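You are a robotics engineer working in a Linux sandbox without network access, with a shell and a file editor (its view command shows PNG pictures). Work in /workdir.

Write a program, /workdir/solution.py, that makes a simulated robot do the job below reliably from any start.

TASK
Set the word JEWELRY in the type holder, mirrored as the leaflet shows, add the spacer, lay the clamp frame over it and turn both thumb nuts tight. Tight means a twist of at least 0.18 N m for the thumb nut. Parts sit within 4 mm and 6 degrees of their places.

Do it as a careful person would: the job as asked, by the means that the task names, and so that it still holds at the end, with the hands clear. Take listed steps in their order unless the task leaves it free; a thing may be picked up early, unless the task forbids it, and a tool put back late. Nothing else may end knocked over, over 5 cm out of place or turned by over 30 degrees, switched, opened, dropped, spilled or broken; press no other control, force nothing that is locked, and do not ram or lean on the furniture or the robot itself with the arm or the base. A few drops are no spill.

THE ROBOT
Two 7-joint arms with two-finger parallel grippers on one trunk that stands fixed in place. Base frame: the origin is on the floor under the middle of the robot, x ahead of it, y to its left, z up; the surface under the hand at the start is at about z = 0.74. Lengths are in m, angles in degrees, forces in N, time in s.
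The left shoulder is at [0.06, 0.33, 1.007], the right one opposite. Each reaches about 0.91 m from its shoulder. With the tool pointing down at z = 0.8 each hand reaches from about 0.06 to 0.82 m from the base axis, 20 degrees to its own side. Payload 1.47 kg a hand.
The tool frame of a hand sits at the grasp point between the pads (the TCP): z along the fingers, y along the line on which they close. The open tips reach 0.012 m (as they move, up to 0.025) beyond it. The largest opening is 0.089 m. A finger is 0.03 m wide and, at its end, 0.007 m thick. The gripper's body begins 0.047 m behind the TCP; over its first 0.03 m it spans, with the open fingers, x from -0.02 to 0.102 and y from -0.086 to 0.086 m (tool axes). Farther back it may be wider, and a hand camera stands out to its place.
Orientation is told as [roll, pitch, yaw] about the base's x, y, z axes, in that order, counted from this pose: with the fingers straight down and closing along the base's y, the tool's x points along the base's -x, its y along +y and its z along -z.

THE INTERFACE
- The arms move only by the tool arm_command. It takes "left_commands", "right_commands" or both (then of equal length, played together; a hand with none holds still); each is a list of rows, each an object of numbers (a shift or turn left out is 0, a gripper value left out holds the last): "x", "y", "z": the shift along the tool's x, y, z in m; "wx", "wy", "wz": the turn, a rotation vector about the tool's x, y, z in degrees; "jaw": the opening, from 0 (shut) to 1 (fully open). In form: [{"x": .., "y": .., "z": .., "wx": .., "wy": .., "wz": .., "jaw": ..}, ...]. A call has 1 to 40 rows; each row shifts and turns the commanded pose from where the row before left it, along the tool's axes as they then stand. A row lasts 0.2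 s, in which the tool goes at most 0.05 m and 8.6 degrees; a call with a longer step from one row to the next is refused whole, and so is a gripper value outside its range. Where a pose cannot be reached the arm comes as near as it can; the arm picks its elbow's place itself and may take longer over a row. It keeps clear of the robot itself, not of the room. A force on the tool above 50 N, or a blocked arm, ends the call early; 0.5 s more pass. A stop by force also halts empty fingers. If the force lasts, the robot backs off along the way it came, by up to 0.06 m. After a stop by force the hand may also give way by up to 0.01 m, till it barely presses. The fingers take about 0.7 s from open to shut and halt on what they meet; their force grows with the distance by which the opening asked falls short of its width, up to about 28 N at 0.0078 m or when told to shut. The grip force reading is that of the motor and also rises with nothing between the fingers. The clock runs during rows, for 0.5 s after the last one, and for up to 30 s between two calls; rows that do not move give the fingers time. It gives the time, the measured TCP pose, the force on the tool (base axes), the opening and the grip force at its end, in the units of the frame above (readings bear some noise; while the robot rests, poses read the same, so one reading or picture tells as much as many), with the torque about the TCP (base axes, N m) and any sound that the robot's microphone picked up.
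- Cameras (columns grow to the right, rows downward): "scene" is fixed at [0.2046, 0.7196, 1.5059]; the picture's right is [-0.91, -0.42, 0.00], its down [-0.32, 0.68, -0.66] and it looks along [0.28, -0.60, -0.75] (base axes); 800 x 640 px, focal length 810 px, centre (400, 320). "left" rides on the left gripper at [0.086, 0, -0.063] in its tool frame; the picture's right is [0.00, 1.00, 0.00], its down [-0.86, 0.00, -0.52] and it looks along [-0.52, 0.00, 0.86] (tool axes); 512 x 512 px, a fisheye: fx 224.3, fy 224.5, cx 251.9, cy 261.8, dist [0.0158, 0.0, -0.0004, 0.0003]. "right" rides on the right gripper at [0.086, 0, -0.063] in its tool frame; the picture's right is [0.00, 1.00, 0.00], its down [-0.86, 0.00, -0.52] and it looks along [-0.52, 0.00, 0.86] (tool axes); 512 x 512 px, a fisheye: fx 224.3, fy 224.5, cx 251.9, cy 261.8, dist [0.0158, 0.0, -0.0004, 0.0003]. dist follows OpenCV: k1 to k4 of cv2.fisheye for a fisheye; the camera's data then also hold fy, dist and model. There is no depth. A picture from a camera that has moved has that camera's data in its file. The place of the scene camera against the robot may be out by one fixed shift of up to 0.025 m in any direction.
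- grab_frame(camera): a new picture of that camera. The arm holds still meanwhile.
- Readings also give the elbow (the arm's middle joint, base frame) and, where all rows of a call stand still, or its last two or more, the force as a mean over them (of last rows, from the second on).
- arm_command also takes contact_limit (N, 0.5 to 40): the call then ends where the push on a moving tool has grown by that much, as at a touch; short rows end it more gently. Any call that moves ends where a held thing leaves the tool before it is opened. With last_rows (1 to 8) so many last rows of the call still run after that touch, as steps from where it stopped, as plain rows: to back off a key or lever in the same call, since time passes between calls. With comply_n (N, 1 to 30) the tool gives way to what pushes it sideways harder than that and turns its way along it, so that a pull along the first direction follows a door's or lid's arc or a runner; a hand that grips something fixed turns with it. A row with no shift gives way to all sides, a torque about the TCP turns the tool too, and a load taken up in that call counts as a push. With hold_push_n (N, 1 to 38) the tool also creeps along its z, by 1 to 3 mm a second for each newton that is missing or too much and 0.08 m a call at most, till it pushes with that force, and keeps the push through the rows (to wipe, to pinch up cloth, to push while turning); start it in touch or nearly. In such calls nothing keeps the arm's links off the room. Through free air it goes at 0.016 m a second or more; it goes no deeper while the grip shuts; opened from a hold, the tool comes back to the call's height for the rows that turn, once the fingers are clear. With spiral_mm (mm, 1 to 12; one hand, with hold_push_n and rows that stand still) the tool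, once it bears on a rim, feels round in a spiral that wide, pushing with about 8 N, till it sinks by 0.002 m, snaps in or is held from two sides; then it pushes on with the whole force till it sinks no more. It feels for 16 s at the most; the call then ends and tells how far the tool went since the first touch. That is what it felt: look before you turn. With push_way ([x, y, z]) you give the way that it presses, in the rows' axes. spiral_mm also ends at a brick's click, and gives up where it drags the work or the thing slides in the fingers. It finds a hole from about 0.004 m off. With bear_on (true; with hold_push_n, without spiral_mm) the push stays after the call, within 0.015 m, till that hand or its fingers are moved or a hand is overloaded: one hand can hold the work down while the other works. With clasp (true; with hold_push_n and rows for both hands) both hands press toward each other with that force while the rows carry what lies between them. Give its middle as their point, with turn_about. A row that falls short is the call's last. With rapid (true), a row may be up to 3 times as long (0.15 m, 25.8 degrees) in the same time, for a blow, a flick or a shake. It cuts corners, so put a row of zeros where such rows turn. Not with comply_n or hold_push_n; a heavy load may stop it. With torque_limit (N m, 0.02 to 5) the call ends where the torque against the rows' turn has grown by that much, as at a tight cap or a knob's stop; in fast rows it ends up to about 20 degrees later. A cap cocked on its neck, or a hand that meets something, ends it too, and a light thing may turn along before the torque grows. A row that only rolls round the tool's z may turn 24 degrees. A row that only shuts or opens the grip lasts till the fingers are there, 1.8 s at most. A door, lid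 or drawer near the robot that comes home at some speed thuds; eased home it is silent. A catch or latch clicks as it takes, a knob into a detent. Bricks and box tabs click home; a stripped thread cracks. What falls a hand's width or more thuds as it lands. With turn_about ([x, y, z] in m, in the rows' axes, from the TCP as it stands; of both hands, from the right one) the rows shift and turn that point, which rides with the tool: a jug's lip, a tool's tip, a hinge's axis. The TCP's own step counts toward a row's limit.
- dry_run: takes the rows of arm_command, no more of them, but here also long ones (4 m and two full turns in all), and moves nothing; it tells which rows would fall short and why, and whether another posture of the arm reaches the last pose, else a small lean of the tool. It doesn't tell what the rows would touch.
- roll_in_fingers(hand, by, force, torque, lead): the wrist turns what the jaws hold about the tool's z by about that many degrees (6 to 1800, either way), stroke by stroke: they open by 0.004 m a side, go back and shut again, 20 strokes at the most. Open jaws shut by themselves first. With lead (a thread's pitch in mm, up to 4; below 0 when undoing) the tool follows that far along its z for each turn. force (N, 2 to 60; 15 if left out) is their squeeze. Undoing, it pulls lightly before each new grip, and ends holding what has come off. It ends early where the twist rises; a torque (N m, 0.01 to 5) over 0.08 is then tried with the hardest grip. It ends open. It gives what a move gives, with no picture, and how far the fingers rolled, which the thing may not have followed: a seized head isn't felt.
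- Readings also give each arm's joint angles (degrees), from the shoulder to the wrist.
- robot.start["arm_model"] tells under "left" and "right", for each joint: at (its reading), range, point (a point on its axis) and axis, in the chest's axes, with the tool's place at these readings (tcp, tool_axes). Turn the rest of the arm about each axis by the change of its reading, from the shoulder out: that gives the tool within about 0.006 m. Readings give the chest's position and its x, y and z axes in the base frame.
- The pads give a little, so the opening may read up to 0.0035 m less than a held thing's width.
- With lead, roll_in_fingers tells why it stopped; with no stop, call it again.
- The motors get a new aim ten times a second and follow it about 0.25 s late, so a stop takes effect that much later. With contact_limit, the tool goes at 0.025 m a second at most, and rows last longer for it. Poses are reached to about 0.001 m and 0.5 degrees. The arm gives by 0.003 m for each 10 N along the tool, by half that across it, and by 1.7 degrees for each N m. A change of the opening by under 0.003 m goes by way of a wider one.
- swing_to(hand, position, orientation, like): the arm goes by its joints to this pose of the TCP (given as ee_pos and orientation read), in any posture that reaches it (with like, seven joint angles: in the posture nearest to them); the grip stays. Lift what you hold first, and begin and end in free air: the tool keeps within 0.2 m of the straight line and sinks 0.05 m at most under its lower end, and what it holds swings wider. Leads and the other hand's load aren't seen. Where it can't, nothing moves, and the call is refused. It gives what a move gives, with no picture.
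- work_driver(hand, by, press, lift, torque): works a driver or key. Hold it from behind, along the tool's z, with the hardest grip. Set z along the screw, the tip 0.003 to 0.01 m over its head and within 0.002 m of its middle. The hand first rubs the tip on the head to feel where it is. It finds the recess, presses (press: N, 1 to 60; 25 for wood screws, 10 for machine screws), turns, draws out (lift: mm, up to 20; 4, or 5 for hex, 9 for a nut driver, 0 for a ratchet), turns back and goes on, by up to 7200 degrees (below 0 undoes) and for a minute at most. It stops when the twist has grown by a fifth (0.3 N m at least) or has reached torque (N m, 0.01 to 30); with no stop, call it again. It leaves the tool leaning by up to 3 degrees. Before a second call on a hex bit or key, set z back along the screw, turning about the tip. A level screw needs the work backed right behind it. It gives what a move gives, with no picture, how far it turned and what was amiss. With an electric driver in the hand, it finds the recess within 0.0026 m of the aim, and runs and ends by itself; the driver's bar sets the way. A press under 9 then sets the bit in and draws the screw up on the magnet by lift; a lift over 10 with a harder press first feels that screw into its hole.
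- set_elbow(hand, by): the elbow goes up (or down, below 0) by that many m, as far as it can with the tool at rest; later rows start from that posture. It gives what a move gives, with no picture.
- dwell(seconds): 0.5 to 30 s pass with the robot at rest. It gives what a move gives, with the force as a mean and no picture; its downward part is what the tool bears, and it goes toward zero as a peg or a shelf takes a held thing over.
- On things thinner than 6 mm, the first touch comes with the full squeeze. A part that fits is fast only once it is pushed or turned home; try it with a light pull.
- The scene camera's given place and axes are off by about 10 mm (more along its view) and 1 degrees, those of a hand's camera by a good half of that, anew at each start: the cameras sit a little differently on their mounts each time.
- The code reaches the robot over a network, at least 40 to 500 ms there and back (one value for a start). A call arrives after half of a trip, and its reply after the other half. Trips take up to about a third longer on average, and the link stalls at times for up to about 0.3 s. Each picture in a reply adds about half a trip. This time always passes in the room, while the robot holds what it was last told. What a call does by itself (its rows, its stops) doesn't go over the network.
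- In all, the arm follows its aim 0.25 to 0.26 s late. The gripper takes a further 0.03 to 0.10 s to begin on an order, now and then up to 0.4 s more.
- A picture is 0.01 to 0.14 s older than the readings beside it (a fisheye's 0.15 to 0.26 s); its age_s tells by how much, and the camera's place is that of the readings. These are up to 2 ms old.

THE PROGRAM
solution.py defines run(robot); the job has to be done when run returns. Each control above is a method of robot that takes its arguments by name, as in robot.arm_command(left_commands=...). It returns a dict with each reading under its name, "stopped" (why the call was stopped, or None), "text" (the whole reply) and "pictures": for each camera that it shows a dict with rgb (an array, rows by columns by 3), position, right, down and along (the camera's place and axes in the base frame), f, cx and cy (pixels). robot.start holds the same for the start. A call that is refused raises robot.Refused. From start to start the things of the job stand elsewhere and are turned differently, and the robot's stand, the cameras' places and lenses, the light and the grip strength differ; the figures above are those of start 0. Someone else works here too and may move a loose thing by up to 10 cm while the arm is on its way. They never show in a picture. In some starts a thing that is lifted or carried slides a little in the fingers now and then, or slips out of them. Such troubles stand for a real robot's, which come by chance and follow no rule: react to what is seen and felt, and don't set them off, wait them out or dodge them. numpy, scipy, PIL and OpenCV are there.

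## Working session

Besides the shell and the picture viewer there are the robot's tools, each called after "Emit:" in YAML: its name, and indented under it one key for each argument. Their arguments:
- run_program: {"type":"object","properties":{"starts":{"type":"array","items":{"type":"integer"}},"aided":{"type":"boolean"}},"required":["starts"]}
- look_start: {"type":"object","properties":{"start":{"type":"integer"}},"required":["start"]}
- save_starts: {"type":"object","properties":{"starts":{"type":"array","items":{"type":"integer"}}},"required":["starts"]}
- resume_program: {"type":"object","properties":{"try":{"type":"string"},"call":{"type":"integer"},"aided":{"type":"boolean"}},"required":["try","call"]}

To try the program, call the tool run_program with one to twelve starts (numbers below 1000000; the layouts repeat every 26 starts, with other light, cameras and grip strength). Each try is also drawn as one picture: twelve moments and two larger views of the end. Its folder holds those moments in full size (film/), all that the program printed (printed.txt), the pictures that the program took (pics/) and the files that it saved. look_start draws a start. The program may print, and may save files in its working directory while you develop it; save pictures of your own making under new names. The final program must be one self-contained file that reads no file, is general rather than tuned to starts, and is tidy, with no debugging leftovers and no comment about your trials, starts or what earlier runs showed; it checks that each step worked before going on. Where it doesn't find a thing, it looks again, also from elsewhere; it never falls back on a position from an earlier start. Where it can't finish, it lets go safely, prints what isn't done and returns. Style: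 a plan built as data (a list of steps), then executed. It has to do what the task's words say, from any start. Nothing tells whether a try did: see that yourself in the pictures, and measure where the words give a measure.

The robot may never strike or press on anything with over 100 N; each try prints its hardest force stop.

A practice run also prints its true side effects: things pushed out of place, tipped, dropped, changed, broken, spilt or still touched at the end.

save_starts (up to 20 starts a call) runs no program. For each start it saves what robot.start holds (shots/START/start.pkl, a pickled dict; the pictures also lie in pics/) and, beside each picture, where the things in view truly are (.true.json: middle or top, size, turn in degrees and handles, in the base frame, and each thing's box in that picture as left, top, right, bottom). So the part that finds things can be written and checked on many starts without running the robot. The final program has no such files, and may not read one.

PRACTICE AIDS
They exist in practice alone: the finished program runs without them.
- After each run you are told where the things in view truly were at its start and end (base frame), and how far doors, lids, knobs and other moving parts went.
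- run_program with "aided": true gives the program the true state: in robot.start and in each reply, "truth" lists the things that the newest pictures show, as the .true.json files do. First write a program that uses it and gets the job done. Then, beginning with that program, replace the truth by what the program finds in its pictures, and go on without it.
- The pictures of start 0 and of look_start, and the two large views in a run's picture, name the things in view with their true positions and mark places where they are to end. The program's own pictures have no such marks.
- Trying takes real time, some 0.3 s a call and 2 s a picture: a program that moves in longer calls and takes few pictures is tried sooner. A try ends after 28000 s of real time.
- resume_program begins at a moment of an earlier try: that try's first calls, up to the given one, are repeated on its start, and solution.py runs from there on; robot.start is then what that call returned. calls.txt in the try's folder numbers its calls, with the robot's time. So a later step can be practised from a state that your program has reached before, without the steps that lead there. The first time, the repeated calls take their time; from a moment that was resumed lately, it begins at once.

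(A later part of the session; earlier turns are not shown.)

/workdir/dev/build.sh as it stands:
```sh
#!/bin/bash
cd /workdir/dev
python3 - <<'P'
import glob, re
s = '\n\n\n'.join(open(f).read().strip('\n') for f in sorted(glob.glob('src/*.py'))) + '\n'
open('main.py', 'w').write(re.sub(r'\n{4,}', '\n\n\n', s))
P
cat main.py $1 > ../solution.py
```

Emit:
run_program:
  starts: [33,38,41,42,43,44,45,46,47,48,49,50]
  aided: true

```text
start 33: the program ran to its end; ended at 943 s after 436 calls; force stops 0; side effects: none; picture: runs/026_start33/film.png
truly, at the start (base frame, m): letter j type middle [0.613, 0.036, 0.752], turned -159.0 degrees; letter e type middle [0.439, 0.017, 0.752], turned -43.0 degrees; letter w type middle [0.678, 0.279, 0.753], turned -157.0 degrees; letter e type middle [0.523, 0.417, 0.747], turned -112.0 degrees; letter l type middle [0.614, 0.147, 0.752], turned -160.0 degrees; letter r type middle [0.682, 0.094, 0.752], turned -125.0 degrees; letter y type middle [0.633, 0.098, 0.752], turned 101.0 degrees; spacer middle [0.702, 0.176, 0.75], turned 143.0 degrees; clamp frame middle [0.603, -0.221, 0.756], turned 5.0 degrees; thumb nut middle [0.646, -0.071, 0.747], turned 30.0 degrees; thumb nut middle [0.708, -0.075, 0.747], turned -7.0 degrees; letter f type middle [0.489, 0.272, 0.76], turned -90.0 degrees; type board middle [0.551, 0.32, 0.744], turned -92.0 degrees; type holder middle [0.534, 0.05, 0.759], turned -90.0 degrees; letter p type middle [0.611, 0.319, 0.76], turned -91.0 degrees; frame rest middle [0.603, -0.221, 0.746], turned -85.0 degrees
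truly, at the end (base frame, m): letter j type middle [0.534, -0.008, 0.766], turned -90.0 degrees; letter e type middle [0.534, 0.005, 0.766], turned -90.0 degrees; letter w type middle [0.534, 0.024, 0.766], turned -90.0 degrees; letter e type middle [0.534, 0.043, 0.766], turned -90.0 degrees; letter l type middle [0.534, 0.057, 0.766], turned -90.0 degrees; letter r type middle [0.534, 0.072, 0.766], turned -90.0 degrees; letter y type middle [0.534, 0.09, 0.766], turned -90.0 degrees; spacer middle [0.534, 0.105, 0.764], turned -90.0 degrees; clamp frame middle [0.535, 0.05, 0.766], turned 90.0 degrees; ring pad middle [0.504, -0.465, 0.749], turned -95.0 degrees; ring box middle [0.514, -0.38, 0.757], turned -104.0 degrees; ring box middle [0.509, -0.55, 0.757], turned -84.0 degrees; letter f type middle [0.489, 0.272, 0.76], turned -90.0 degrees; earring pad middle [0.619, -0.46, 0.748], turned -86.0 degrees; type board middle [0.551, 0.32, 0.744], turned -92.0 degrees; earring box middle [0.631, -0.375, 0.765], turned 97.0 degrees

start 38: the program ran to its end; ended at 1088 s after 432 calls; force stops 0; side effects: none; picture: runs/026_start38/film.png
truly, at the start (base frame, m): letter j type middle [0.551, 0.341, 0.752], turned 177.0 degrees; letter e type middle [0.4, 0.055, 0.752], turned 119.0 degrees; letter w type middle [0.657, 0.031, 0.753], turned -113.0 degrees; letter e type middle [0.759, 0.098, 0.752], turned 24.0 degrees; letter l type middle [0.779, 0.293, 0.752], turned 51.0 degrees; letter r type middle [0.568, 0.197, 0.76], turned 22.0 degrees; letter y type middle [0.707, 0.189, 0.752], turned 80.0 degrees; spacer middle [0.625, -0.36, 0.75], turned -114.0 degrees; clamp frame middle [0.508, -0.244, 0.756], turned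 7.0 degrees; thumb nut middle [0.454, -0.025, 0.747], turned 94.0 degrees; thumb nut middle [0.764, 0.043, 0.747], turned 83.0 degrees; letter f type middle [0.489, 0.184, 0.76], turned -91.0 degrees; frame rest middle [0.508, -0.244, 0.746], turned -83.0 degrees; type board middle [0.551, 0.23, 0.744], turned -93.0 degrees; letter p type middle [0.611, 0.227, 0.76], turned -92.0 degrees; type holder middle [0.584, 0.0, 0.759], turned -90.0 degrees
truly, at the end (base frame, m): letter e type middle [0.584, -0.044, 0.766], turned -90.0 degrees; letter w type middle [0.584, -0.025, 0.766], turned -90.0 degrees; letter e type middle [0.585, -0.006, 0.766], turned -90.0 degrees; letter l type middle [0.585, 0.008, 0.766], turned -90.0 degrees; letter r type middle [0.585, 0.023, 0.766], turned -90.0 degrees; letter y type middle [0.584, 0.04, 0.766], turned -90.0 degrees; spacer middle [0.584, 0.056, 0.764], turned -90.0 degrees; clamp frame middle [0.585, 0.001, 0.766], turned 90.0 degrees; thumb nut middle [0.584, 0.1, 0.777], turned -33.0 degrees; ring box middle [0.564, -0.43, 0.757], turned -104.0 degrees; ring pad middle [0.554, -0.515, 0.749], turned -95.0 degrees; ring box middle [0.559, -0.6, 0.757], turned -84.0 degrees; frame rest middle [0.508, -0.243, 0.746], turned -83.0 degrees; earring box middle [0.681, -0.425, 0.765], turned 97.0 degrees; earring pad middle [0.669, -0.51, 0.748], turned -86.0 degrees; type board middle [0.551, 0.23, 0.744], turned -93.0 degrees

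start 41: the program ran to its end; ended at 955 s after 450 calls; force stops 0; side effects: none; picture: runs/026_start41/film.png
truly, at the start (base frame, m): letter j type middle [0.731, 0.093, 0.752], turned 4.0 degrees; letter e type middle [0.418, 0.074, 0.752], turned 169.0 degrees; letter w type middle [0.662, 0.057, 0.753], turned -49.0 degrees; letter e type middle [0.659, 0.007, 0.753], turned -90.0 degrees; letter l type middle [0.444, -0.053, 0.752], turned 116.0 degrees; letter r type middle [0.438, 0.21, 0.752], turned 177.0 degrees; letter y type middle [0.347, 0.056, 0.752], turned 95.0 degrees; spacer middle [0.524, -0.16, 0.75], turned -139.0 degrees; clamp frame middle [0.629, -0.247, 0.756], turned -10.0 degrees; thumb nut middle [0.51, -0.343, 0.747], turned -22.0 degrees; thumb nut middle [0.727, 0.202, 0.747], turned 132.0 degrees; letter f type middle [0.504, 0.18, 0.76], turned -88.0 degrees; type board middle [0.564, 0.23, 0.744], turned -90.0 degrees; letter p type middle [0.624, 0.23, 0.76], turned -89.0 degrees; frame rest middle [0.629, -0.247, 0.746], turned -100.0 degrees; type holder middle [0.534, 0.0, 0.759], turned -90.0 degrees
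truly, at the end (base frame, m): letter j type middle [0.534, -0.058, 0.766], turned -90.0 degrees; letter e type middle [0.533, -0.045, 0.766], turned -90.0 degrees; letter w type middle [0.534, -0.026, 0.766], turned -90.0 degrees; letter e type middle [0.534, -0.007, 0.766], turned -90.0 degrees; letter l type middle [0.534, 0.007, 0.766], turned -90.0 degrees; letter r type middle [0.534, 0.023, 0.766], turned -90.0 degrees; letter y type middle [0.534, 0.04, 0.766], turned -90.0 degrees; spacer middle [0.534, 0.056, 0.764], turned -90.0 degrees; clamp frame middle [0.534, 0.0, 0.766], turned 90.0 degrees; thumb nut middle [0.534, -0.099, 0.777], turned -50.0 degrees; ring box middle [0.514, -0.43, 0.757], turned -104.0 degrees; ring pad middle [0.504, -0.515, 0.749], turned -95.0 degrees; ring box middle [0.509, -0.6, 0.757], turned -84.0 degrees; earring box middle [0.631, -0.425, 0.765], turned 97.0 degrees; earring pad middle [0.619, -0.51, 0.748], turned -86.0 degrees; earring box middle [0.624, -0.595, 0.754], turned -95.0 degrees
Trying again: the part has slipped out of the fingers.
Trying again: the part has slipped out of the fingers.

start 42: the program ran to its end; ended at 1008 s after 374 calls; force stops 0; side effects: none; picture: runs/026_start42/film.png
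truly, at the start (base frame, m): letter j type middle [0.541, 0.329, 0.752], turned -142.0 degrees; letter e type middle [0.754, 0.333, 0.752], turned 103.0 degrees; letter w type middle [0.465, 0.029, 0.753], turned -162.0 degrees; letter e type middle [0.403, 0.139, 0.753], turned -82.0 degrees; letter l type middle [0.69, -0.18, 0.752], turned -1.0 degrees; letter r type middle [0.435, 0.098, 0.752], turned -139.0 degrees; letter y type middle [0.665, -0.028, 0.752], turned 6.0 degrees; spacer middle [0.502, -0.086, 0.75], turned -116.0 degrees; clamp frame middle [0.675, -0.289, 0.756], turned 20.0 degrees; thumb nut middle [0.673, -0.084, 0.747], turned -84.0 degrees; thumb nut middle [0.722, -0.093, 0.747], turned -116.0 degrees; letter f type middle [0.554, 0.18, 0.76], turned -88.0 degrees; ring box middle [0.564, -0.43, 0.757], turned -104.0 degrees; frame rest middle [0.675, -0.289, 0.746], turned -70.0 degrees; type holder middle [0.584, 0.0, 0.759], turned -90.0 degrees; type board middle [0.614, 0.23, 0.744], turned -90.0 degrees
truly, at the end (base frame, m): letter j type middle [0.584, -0.058, 0.766], turned -90.0 degrees; letter e type middle [0.584, -0.007, 0.766], turned -90.0 degrees; letter w type middle [0.584, -0.026, 0.766], turned -90.0 degrees; letter e type middle [0.584, -0.045, 0.766], turned -90.0 degrees; letter l type middle [0.584, 0.007, 0.766], turned -90.0 degrees; letter r type middle [0.585, 0.022, 0.766], turned -90.0 degrees; letter y type middle [0.584, 0.04, 0.766], turned -90.0 degrees; spacer middle [0.584, 0.055, 0.764], turned -90.0 degrees; clamp frame middle [0.584, 0.0, 0.766], turned 89.0 degrees; thumb nut middle [0.584, 0.099, 0.777], turned -74.0 degrees; thumb nut middle [0.584, -0.099, 0.777], turned 124.0 degrees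; ring box middle [0.564, -0.43, 0.757], turned -104.0 degrees; ring pad middle [0.554, -0.515, 0.749], turned -95.0 degrees; ring box middle [0.559, -0.6, 0.757], turned -84.0 degrees; earring box middle [0.681, -0.425, 0.765], turned 97.0 degrees; earring pad middle [0.669, -0.51, 0.748], turned -86.0 degrees

start 43: the program ran to its end; ended at 935 s after 406 calls; force stops 0; side effects: none; picture: runs/026_start43/film.png
truly, at the start (base frame, m): letter j type middle [0.774, 0.376, 0.752], turned -54.0 degrees; letter e type middle [0.703, 0.409, 0.752], turned 17.0 degrees; letter w type middle [0.619, 0.138, 0.753], turned 46.0 degrees; letter e type middle [0.491, 0.331, 0.76], turned -7.0 degrees; letter l type middle [0.413, 0.079, 0.752], turned -140.0 degrees; letter r type middle [0.408, 0.321, 0.752], turned 76.0 degrees; letter y type middle [0.603, 0.23, 0.757], turned 149.0 degrees; spacer middle [0.674, 0.131, 0.75], turned -91.0 degrees; clamp frame middle [0.552, -0.164, 0.756], turned -5.0 degrees; thumb nut middle [0.608, 0.025, 0.747], turned -121.0 degrees; thumb nut middle [0.632, -0.034, 0.747], turned -81.0 degrees; letter f type middle [0.508, 0.264, 0.76], turned -86.0 degrees; type board middle [0.566, 0.317, 0.744], turned -88.0 degrees; letter p type middle [0.626, 0.319, 0.76], turned -87.0 degrees; frame rest middle [0.552, -0.164, 0.746], turned -95.0 degrees; type holder middle [0.534, 0.1, 0.759], turned -90.0 degrees
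truly, at the end (base frame, m): letter j type middle [0.534, 0.042, 0.766], turned -90.0 degrees; letter e type middle [0.534, 0.093, 0.766], turned -90.0 degrees; letter w type middle [0.534, 0.074, 0.766], turned -90.0 degrees; letter e type middle [0.534, 0.055, 0.766], turned -90.0 degrees; letter l type middle [0.534, 0.107, 0.766], turned -90.0 degrees; letter r type middle [0.534, 0.122, 0.766], turned -90.0 degrees; letter y type middle [0.534, 0.14, 0.766], turned -90.0 degrees; spacer middle [0.533, 0.155, 0.764], turned -90.0 degrees; clamp frame middle [0.535, 0.1, 0.766], turned 90.0 degrees; thumb nut middle [0.533, 0.199, 0.777], turned -108.0 degrees; thumb nut middle [0.534, 0.001, 0.777], turned -83.0 degrees; ring box middle [0.509, -0.5, 0.757], turned -84.0 degrees; ring pad middle [0.504, -0.415, 0.749], turned -95.0 degrees; ring box middle [0.514, -0.33, 0.757], turned -104.0 degrees; letter f type middle [0.508, 0.264, 0.76], turned -86.0 degrees; earring box middle [0.624, -0.495, 0.754], turned -95.0 degrees
Trying again: the letter E is no longer where it was.

start 44: the program ran to its end; ended at 1004 s after 388 calls; force stops 0; side effects: none; picture: runs/026_start44/film.png
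truly, at the start (base frame, m): letter j type middle [0.47, 0.214, 0.752], turned -26.0 degrees; letter e type middle [0.749, 0.242, 0.752], turned 179.0 degrees; letter w type middle [0.512, 0.26, 0.756], turned 171.0 degrees; letter e type middle [0.676, 0.265, 0.76], turned -16.0 degrees; letter l type middle [0.68, 0.065, 0.752], turned 92.0 degrees; letter r type middle [0.732, 0.052, 0.752], turned -154.0 degrees; letter y type middle [0.748, 0.192, 0.752], turned 22.0 degrees; spacer middle [0.504, -0.038, 0.75], turned -141.0 degrees; clamp frame middle [0.657, -0.2, 0.756], turned 0.0 degrees; thumb nut middle [0.669, -0.272, 0.747], turned -17.0 degrees; thumb nut middle [0.706, -0.056, 0.747], turned -27.0 degrees; letter f type middle [0.557, 0.257, 0.76], turned -86.0 degrees; frame rest middle [0.657, -0.2, 0.746], turned -90.0 degrees; type board middle [0.616, 0.309, 0.744], turned -88.0 degrees; type holder middle [0.584, 0.05, 0.759], turned -90.0 degrees; ring box middle [0.564, -0.38, 0.757], turned -104.0 degrees
truly, at the end (base frame, m): letter j type middle [0.584, -0.008, 0.766], turned -90.0 degrees; letter e type middle [0.584, 0.043, 0.766], turned -90.0 degrees; letter w type middle [0.584, 0.024, 0.766], turned -90.0 degrees; letter e type middle [0.584, 0.005, 0.766], turned -90.0 degrees; letter l type middle [0.584, 0.058, 0.766], turned -90.0 degrees; letter r type middle [0.585, 0.073, 0.766], turned -90.0 degrees; letter y type middle [0.585, 0.09, 0.766], turned -90.0 degrees; spacer middle [0.585, 0.106, 0.764], turned -90.0 degrees; clamp frame middle [0.585, 0.05, 0.766], turned 90.0 degrees; ring pad middle [0.554, -0.465, 0.749], turned -95.0 degrees; ring box middle [0.564, -0.38, 0.757], turned -104.0 degrees; ring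 box middle [0.559, -0.55, 0.757], turned -84.0 degrees; letter f type middle [0.557, 0.257, 0.76], turned -86.0 degrees; earring pad middle [0.669, -0.46, 0.748], turned -86.0 degrees; type board middle [0.616, 0.309, 0.744], turned -88.0 degrees; earring box middle [0.681, -0.375, 0.765], turned 97.0 degrees

start 45: the program ran to its end; ended at 1054 s after 466 calls; force stops 0; side effects: none; picture: runs/026_start45/film.png
truly, at the start (base frame, m): letter j type middle [0.749, 0.15, 0.752], turned -118.0 degrees; letter e type middle [0.48, 0.203, 0.752], turned -106.0 degrees; letter w type middle [0.624, 0.421, 0.753], turned -72.0 degrees; letter e type middle [0.774, 0.352, 0.752], turned -142.0 degrees; letter l type middle [0.386, 0.096, 0.752], turned 117.0 degrees; letter r type middle [0.755, 0.266, 0.752], turned -162.0 degrees; letter y type middle [0.681, 0.34, 0.76], turned 45.0 degrees; spacer middle [0.671, -0.273, 0.75], turned -70.0 degrees; clamp frame middle [0.594, -0.175, 0.756], turned -5.0 degrees; thumb nut middle [0.437, 0.009, 0.747], turned -177.0 degrees; thumb nut middle [0.493, -0.026, 0.747], turned 23.0 degrees; letter f type middle [0.554, 0.23, 0.76], turned -88.0 degrees; type board middle [0.614, 0.28, 0.744], turned -90.0 degrees; letter p type middle [0.674, 0.28, 0.76], turned -89.0 degrees; frame rest middle [0.594, -0.175, 0.746], turned -95.0 degrees; type holder middle [0.584, 0.05, 0.759], turned -90.0 degrees
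truly, at the end (base frame, m): letter j type middle [0.584, -0.008, 0.766], turned -90.0 degrees; letter e type middle [0.584, 0.005, 0.766], turned -90.0 degrees; letter w type middle [0.584, 0.024, 0.766], turned -90.0 degrees; letter e type middle [0.584, 0.043, 0.766], turned -90.0 degrees; letter l type middle [0.584, 0.057, 0.766], turned -90.0 degrees; letter r type middle [0.584, 0.072, 0.766], turned -90.0 degrees; letter y type middle [0.584, 0.089, 0.766], turned -90.0 degrees; spacer middle [0.584, 0.105, 0.764], turned 90.0 degrees; clamp frame middle [0.584, 0.049, 0.766], turned 90.0 degrees; thumb nut middle [0.584, -0.049, 0.777], turned 179.0 degrees; thumb nut middle [0.583, 0.149, 0.777], turned 38.0 degrees; ring pad middle [0.554, -0.465, 0.749], turned -95.0 degrees; ring box middle [0.564, -0.38, 0.757], turned -104.0 degrees; ring box middle [0.559, -0.55, 0.757], turned -84.0 degrees; earring pad middle [0.669, -0.46, 0.748], turned -86.0 degrees; letter f type middle [0.554, 0.23, 0.76], turned -88.0 degrees
Trying again: the letter E is no longer where it was.
Trying again: the part has slipped out of the fingers.

start 46: the program ran to its end; ended at 915 s after 407 calls; force stops 0; side effects: none; picture: runs/026_start46/film.png
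truly, at the start (base frame, m): letter j type middle [0.673, 0.277, 0.746], turned 3.0 degrees; letter e type middle [0.608, 0.095, 0.752], turned -40.0 degrees; letter w type middle [0.702, 0.176, 0.753], turned -147.0 degrees; letter e type middle [0.378, -0.004, 0.752], turned 16.0 degrees; letter l type middle [0.444, 0.099, 0.752], turned -165.0 degrees; letter r type middle [0.639, 0.005, 0.752], turned 91.0 degrees; letter y type middle [0.299, 0.223, 0.752], turned 37.0 degrees; spacer middle [0.681, -0.224, 0.75], turned 85.0 degrees; clamp frame middle [0.483, -0.263, 0.756], turned 3.0 degrees; thumb nut middle [0.687, -0.001, 0.747], turned -104.0 degrees; thumb nut middle [0.632, -0.074, 0.747], turned -163.0 degrees; letter p type middle [0.624, 0.23, 0.76], turned -89.0 degrees; type board middle [0.564, 0.23, 0.744], turned -90.0 degrees; letter f type middle [0.504, 0.18, 0.76], turned -88.0 degrees; frame rest middle [0.483, -0.263, 0.746], turned -87.0 degrees; type holder middle [0.534, 0.0, 0.759], turned -90.0 degrees
truly, at the end (base frame, m): letter j type middle [0.533, -0.058, 0.766], turned -90.0 degrees; letter e type middle [0.534, -0.045, 0.766], turned -90.0 degrees; letter w type middle [0.534, -0.026, 0.766], turned -90.0 degrees; letter e type middle [0.534, -0.007, 0.766], turned -90.0 degrees; letter l type middle [0.534, 0.007, 0.766], turned -90.0 degrees; letter r type middle [0.534, 0.023, 0.766], turned -90.0 degrees; letter y type middle [0.534, 0.04, 0.766], turned -90.0 degrees; spacer middle [0.534, 0.055, 0.764], turned 90.0 degrees; clamp frame middle [0.535, 0.0, 0.766], turned 90.0 degrees; thumb nut middle [0.534, 0.099, 0.777], turned 17.0 degrees; ring box middle [0.514, -0.43, 0.757], turned -104.0 degrees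; ring pad middle [0.504, -0.515, 0.749], turned -95.0 degrees; ring box middle [0.509, -0.6, 0.757], turned -84.0 degrees; earring box middle [0.631, -0.425, 0.765], turned 97.0 degrees; earring pad middle [0.619, -0.51, 0.748], turned -86.0 degrees; frame rest middle [0.483, -0.263, 0.746], turned -87.0 degrees

start 47: the program ran to its end; ended at 1165 s after 438 calls; force stops 0; side effects: none; picture: runs/026_start47/film.png
truly, at the start (base frame, m): letter j type middle [0.536, 0.276, 0.76], turned -48.0 degrees; letter e type middle [0.34, 0.083, 0.752], turned -57.0 degrees; letter w type middle [0.604, 0.351, 0.753], turned 6.0 degrees; letter e type middle [0.688, 0.069, 0.752], turned 0.0 degrees; letter l type middle [0.451, 0.005, 0.752], turned 112.0 degrees; letter r type middle [0.47, 0.358, 0.752], turned 1.0 degrees; letter y type middle [0.613, 0.029, 0.752], turned -31.0 degrees; spacer middle [0.622, -0.08, 0.75], turned -179.0 degrees; clamp frame middle [0.471, -0.265, 0.756], turned -23.0 degrees; thumb nut middle [0.645, -0.023, 0.747], turned 148.0 degrees; thumb nut middle [0.696, -0.077, 0.747], turned -5.0 degrees; letter f type middle [0.504, 0.18, 0.76], turned -88.0 degrees; type board middle [0.564, 0.23, 0.744], turned -90.0 degrees; letter p type middle [0.624, 0.23, 0.76], turned -89.0 degrees; frame rest middle [0.471, -0.265, 0.746], turned -113.0 degrees; type holder middle [0.534, 0.0, 0.759], turned -90.0 degrees
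truly, at the end (base frame, m): letter j type middle [0.534, -0.058, 0.766], turned -90.0 degrees; letter e type middle [0.534, -0.045, 0.766], turned -90.0 degrees; letter w type middle [0.534, -0.026, 0.766], turned -90.0 degrees; letter e type middle [0.534, -0.007, 0.766], turned -90.0 degrees; letter l type middle [0.534, 0.007, 0.766], turned -90.0 degrees; letter r type middle [0.534, 0.022, 0.766], turned -90.0 degrees; letter y type middle [0.534, 0.04, 0.766], turned -90.0 degrees; spacer middle [0.534, 0.055, 0.764], turned -90.0 degrees; clamp frame middle [0.534, 0.0, 0.766], turned 89.0 degrees; thumb nut middle [0.534, 0.099, 0.777], turned 140.0 degrees; thumb nut middle [0.534, -0.099, 0.777], turned 113.0 degrees; ring box middle [0.514, -0.43, 0.757], turned -104.0 degrees; ring pad middle [0.504, -0.515, 0.749], turned -95.0 degrees; ring box middle [0.509, -0.6, 0.757], turned -84.0 degrees; earring box middle [0.631, -0.425, 0.765], turned 97.0 degrees; earring pad middle [0.619, -0.51, 0.748], turned -86.0 degrees
Trying again: the part has slipped out of the fingers.
Trying again: the letter R is no longer where it was.

start 48: the program ran to its end; ended at 1061 s after 392 calls; force stops 0; side effects: none; picture: runs/026_start48/film.png
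truly, at the start (base frame, m): letter j type middle [0.61, -0.017, 0.752], turned 62.0 degrees; letter e type middle [0.604, 0.118, 0.76], turned -60.0 degrees; letter w type middle [0.491, 0.302, 0.753], turned 171.0 degrees; letter e type middle [0.652, -0.084, 0.752], turned 22.0 degrees; letter l type middle [0.329, 0.17, 0.752], turned -121.0 degrees; letter r type middle [0.414, -0.122, 0.752], turned 99.0 degrees; letter y type middle [0.545, 0.296, 0.752], turned -133.0 degrees; spacer middle [0.718, 0.062, 0.75], turned -152.0 degrees; clamp frame middle [0.514, -0.306, 0.756], turned -16.0 degrees; thumb nut middle [0.632, -0.164, 0.747], turned 24.0 degrees; thumb nut middle [0.699, -0.134, 0.747], turned 124.0 degrees; type holder middle [0.534, -0.05, 0.759], turned -90.0 degrees; frame rest middle [0.514, -0.306, 0.746], turned -106.0 degrees; letter f type middle [0.503, 0.116, 0.76], turned -83.0 degrees; type board middle [0.558, 0.172, 0.744], turned -85.0 degrees; letter p type middle [0.618, 0.178, 0.76], turned -84.0 degrees
truly, at the end (base frame, m): letter j type middle [0.534, -0.108, 0.766], turned -90.0 degrees; letter e type middle [0.535, -0.057, 0.766], turned -90.0 degrees; letter w type middle [0.534, -0.076, 0.766], turned -90.0 degrees; letter e type middle [0.534, -0.095, 0.766], turned -90.0 degrees; letter l type middle [0.534, -0.043, 0.766], turned -90.0 degrees; letter r type middle [0.534, -0.027, 0.766], turned -90.0 degrees; letter y type middle [0.534, -0.01, 0.766], turned -90.0 degrees; spacer middle [0.534, 0.005, 0.764], turned 90.0 degrees; clamp frame middle [0.535, -0.05, 0.766], turned 90.0 degrees; thumb nut middle [0.534, -0.149, 0.777], turned 121.0 degrees; ring box middle [0.514, -0.48, 0.757], turned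 -104.0 degrees; ring pad middle [0.504, -0.565, 0.749], turned -95.0 degrees; frame rest middle [0.514, -0.306, 0.746], turned -106.0 degrees; earring box middle [0.631, -0.475, 0.765], turned 97.0 degrees; ring box middle [0.509, -0.65, 0.757], turned -84.0 degrees; earring pad middle [0.619, -0.56, 0.748], turned -86.0 degrees

start 49: the program ran to its end; ended at 1092 s after 503 calls; force stops 0; side effects: none; picture: runs/026_start49/film.png
truly, at the start (base frame, m): letter j type middle [0.515, 0.365, 0.76], turned 84.0 degrees; letter e type middle [0.413, -0.001, 0.752], turned 78.0 degrees; letter w type middle [0.488, -0.105, 0.752], turned 31.0 degrees; letter e type middle [0.457, 0.106, 0.752], turned -38.0 degrees; letter l type middle [0.714, 0.282, 0.752], turned 95.0 degrees; letter r type middle [0.524, 0.296, 0.76], turned 55.0 degrees; letter y type middle [0.654, 0.156, 0.752], turned 48.0 degrees; spacer middle [0.381, 0.089, 0.75], turned -91.0 degrees; clamp frame middle [0.451, -0.244, 0.756], turned -3.0 degrees; thumb nut middle [0.366, -0.089, 0.747], turned -37.0 degrees; thumb nut middle [0.701, -0.002, 0.747], turned -25.0 degrees; letter f type middle [0.435, 0.266, 0.76], turned -78.0 degrees; frame rest middle [0.451, -0.244, 0.746], turned -93.0 degrees; type board middle [0.486, 0.325, 0.744], turned -80.0 degrees; letter p type middle [0.545, 0.335, 0.76], turned -79.0 degrees; type holder middle [0.534, 0.05, 0.759], turned -90.0 degrees
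truly, at the end (base frame, m): letter e type middle [0.534, 0.005, 0.766], turned -90.0 degrees; letter w type middle [0.534, 0.024, 0.766], turned -90.0 degrees; letter e type middle [0.534, 0.043, 0.766], turned -90.0 degrees; letter l type middle [0.533, 0.057, 0.766], turned -90.0 degrees; letter r type middle [0.533, 0.072, 0.766], turned -90.0 degrees; letter y type middle [0.533, 0.089, 0.766], turned -90.0 degrees; spacer middle [0.534, 0.105, 0.764], turned -90.0 degrees; clamp frame middle [0.534, 0.05, 0.766], turned 90.0 degrees; thumb nut middle [0.533, 0.149, 0.777], turned 68.0 degrees; ring pad middle [0.504, -0.465, 0.749], turned -95.0 degrees; ring box middle [0.514, -0.38, 0.757], turned -104.0 degrees; ring box middle [0.509, -0.55, 0.757], turned -84.0 degrees; type board middle [0.486, 0.325, 0.744], turned -80.0 degrees; letter p type middle [0.545, 0.335, 0.76], turned -79.0 degrees; letter f type middle [0.435, 0.266, 0.76], turned -78.0 degrees; earring pad middle [0.619, -0.46, 0.748], turned -86.0 degrees
Trying again: the part has slipped out of the fingers.
Trying again: the letter Y is no longer where it was.

start 50: the program ran to its end; ended at 974 s after 381 calls; force stops 0; side effects: none; picture: runs/026_start50/film.png
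truly, at the start (base frame, m): letter j type middle [0.621, -0.152, 0.752], turned 93.0 degrees; letter e type middle [0.642, 0.021, 0.752], turned 64.0 degrees; letter w type middle [0.607, -0.077, 0.753], turned -136.0 degrees; letter e type middle [0.697, 0.185, 0.753], turned 8.0 degrees; letter l type middle [0.469, -0.028, 0.752], turned -177.0 degrees; letter r type middle [0.394, 0.114, 0.752], turned -73.0 degrees; letter y type middle [0.703, 0.043, 0.752], turned 65.0 degrees; spacer middle [0.405, -0.052, 0.75], turned 59.0 degrees; clamp frame middle [0.518, -0.341, 0.756], turned 1.0 degrees; thumb nut middle [0.557, -0.221, 0.747], turned 159.0 degrees; thumb nut middle [0.614, -0.234, 0.747], turned 55.0 degrees; ring box middle [0.514, -0.48, 0.757], turned -104.0 degrees; frame rest middle [0.518, -0.341, 0.746], turned -89.0 degrees; letter f type middle [0.504, 0.13, 0.76], turned -88.0 degrees; earring box middle [0.631, -0.475, 0.765], turned 97.0 degrees; ring pad middle [0.504, -0.565, 0.749], turned -95.0 degrees
truly, at the end (base frame, m): letter j type middle [0.534, -0.108, 0.766], turned -90.0 degrees; letter e type middle [0.535, -0.057, 0.766], turned -90.0 degrees; letter w type middle [0.535, -0.076, 0.766], turned -90.0 degrees; letter e type middle [0.534, -0.095, 0.766], turned -90.0 degrees; letter l type middle [0.535, -0.043, 0.766], turned -90.0 degrees; letter r type middle [0.534, -0.028, 0.766], turned -90.0 degrees; letter y type middle [0.535, -0.01, 0.766], turned -90.0 degrees; spacer middle [0.534, 0.005, 0.764], turned 90.0 degrees; clamp frame middle [0.534, -0.051, 0.766], turned 90.0 degrees; thumb nut middle [0.534, 0.049, 0.777], turned -73.0 degrees; thumb nut middle [0.534, -0.149, 0.777], turned 52.0 degrees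; ring box middle [0.514, -0.48, 0.757], turned -104.0 degrees; ring pad middle [0.504, -0.565, 0.749], turned -95.0 degrees; frame rest middle [0.518, -0.341, 0.746], turned -89.0 degrees; earring box middle [0.631, -0.475, 0.765], turned 97.0 degrees; ring box middle [0.509, -0.65, 0.757], turned -84.0 degrees
```

View /tmp/a.png

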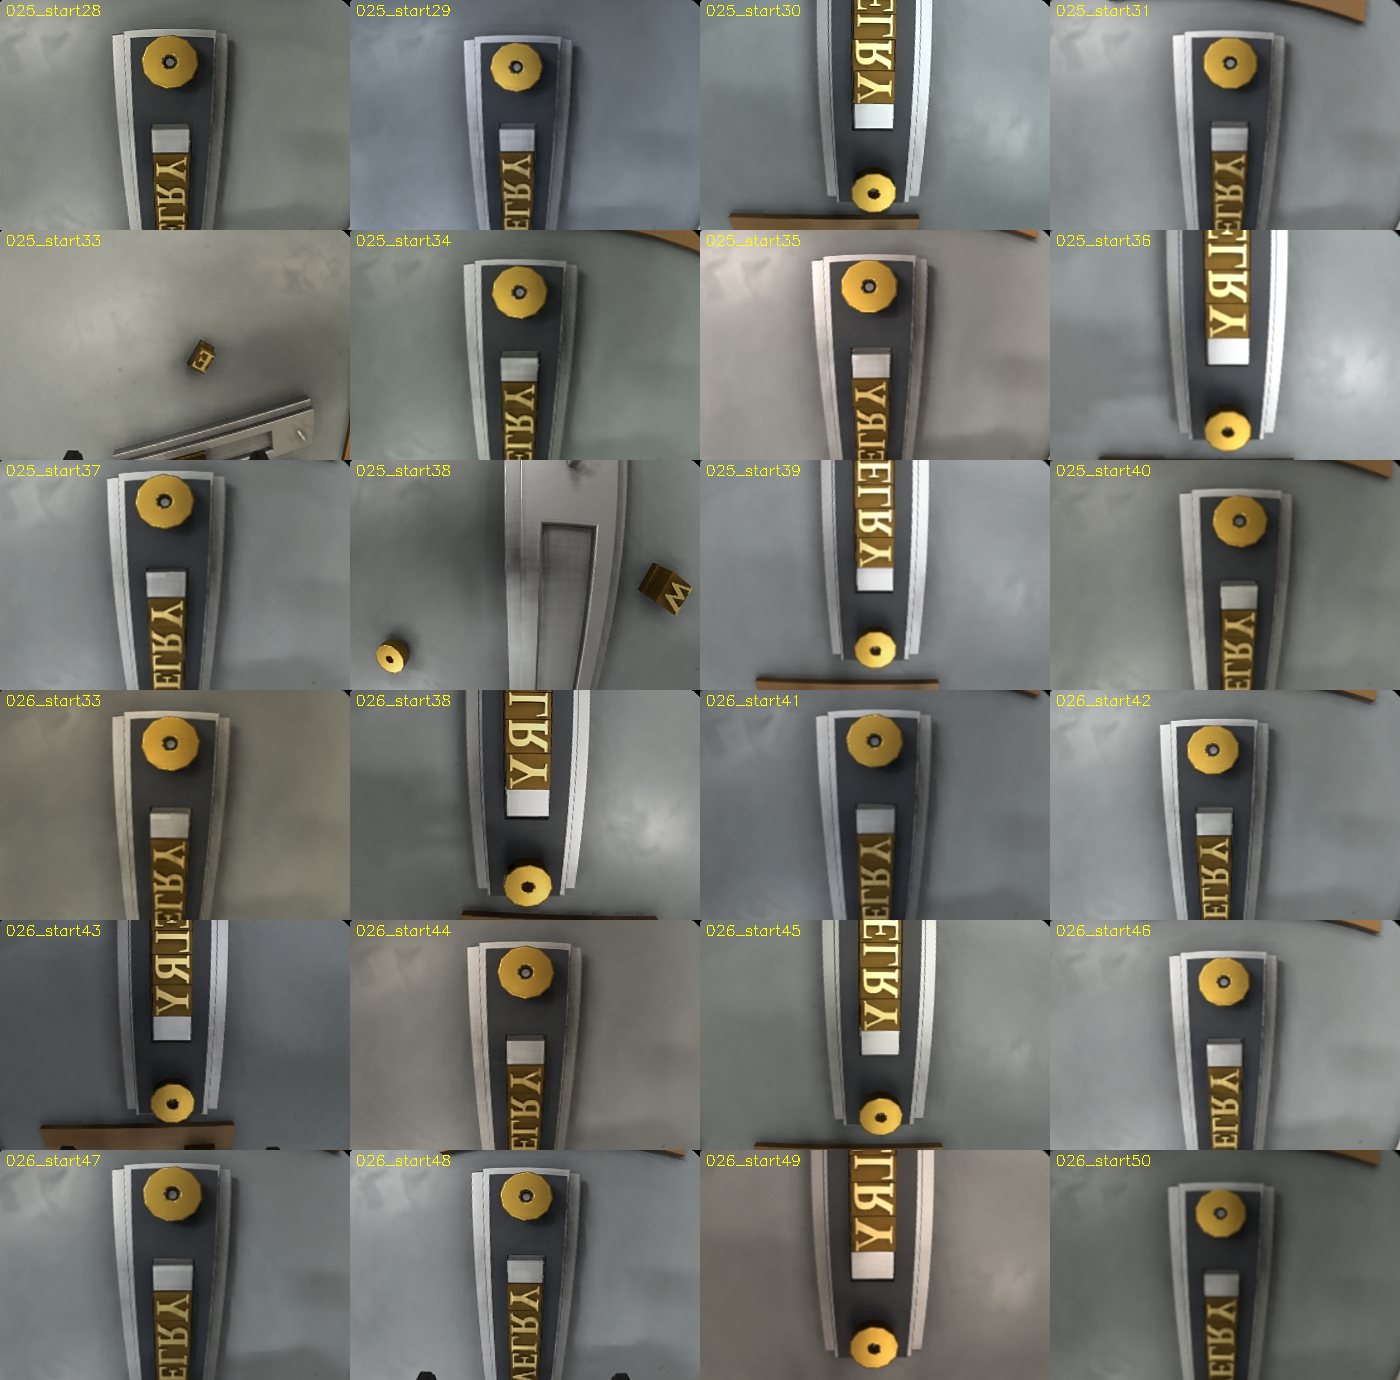

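```bash
cd /workdir/dev; ./build.sh; cmp main.py ../solution.py && echo clean; awk 'length>120' ../solution.py | wc -l; python3 -m pyflakes ../solution.py 2>&1 | head -3
```

```text
clean
0
python3.13: No module named pyflakes
```

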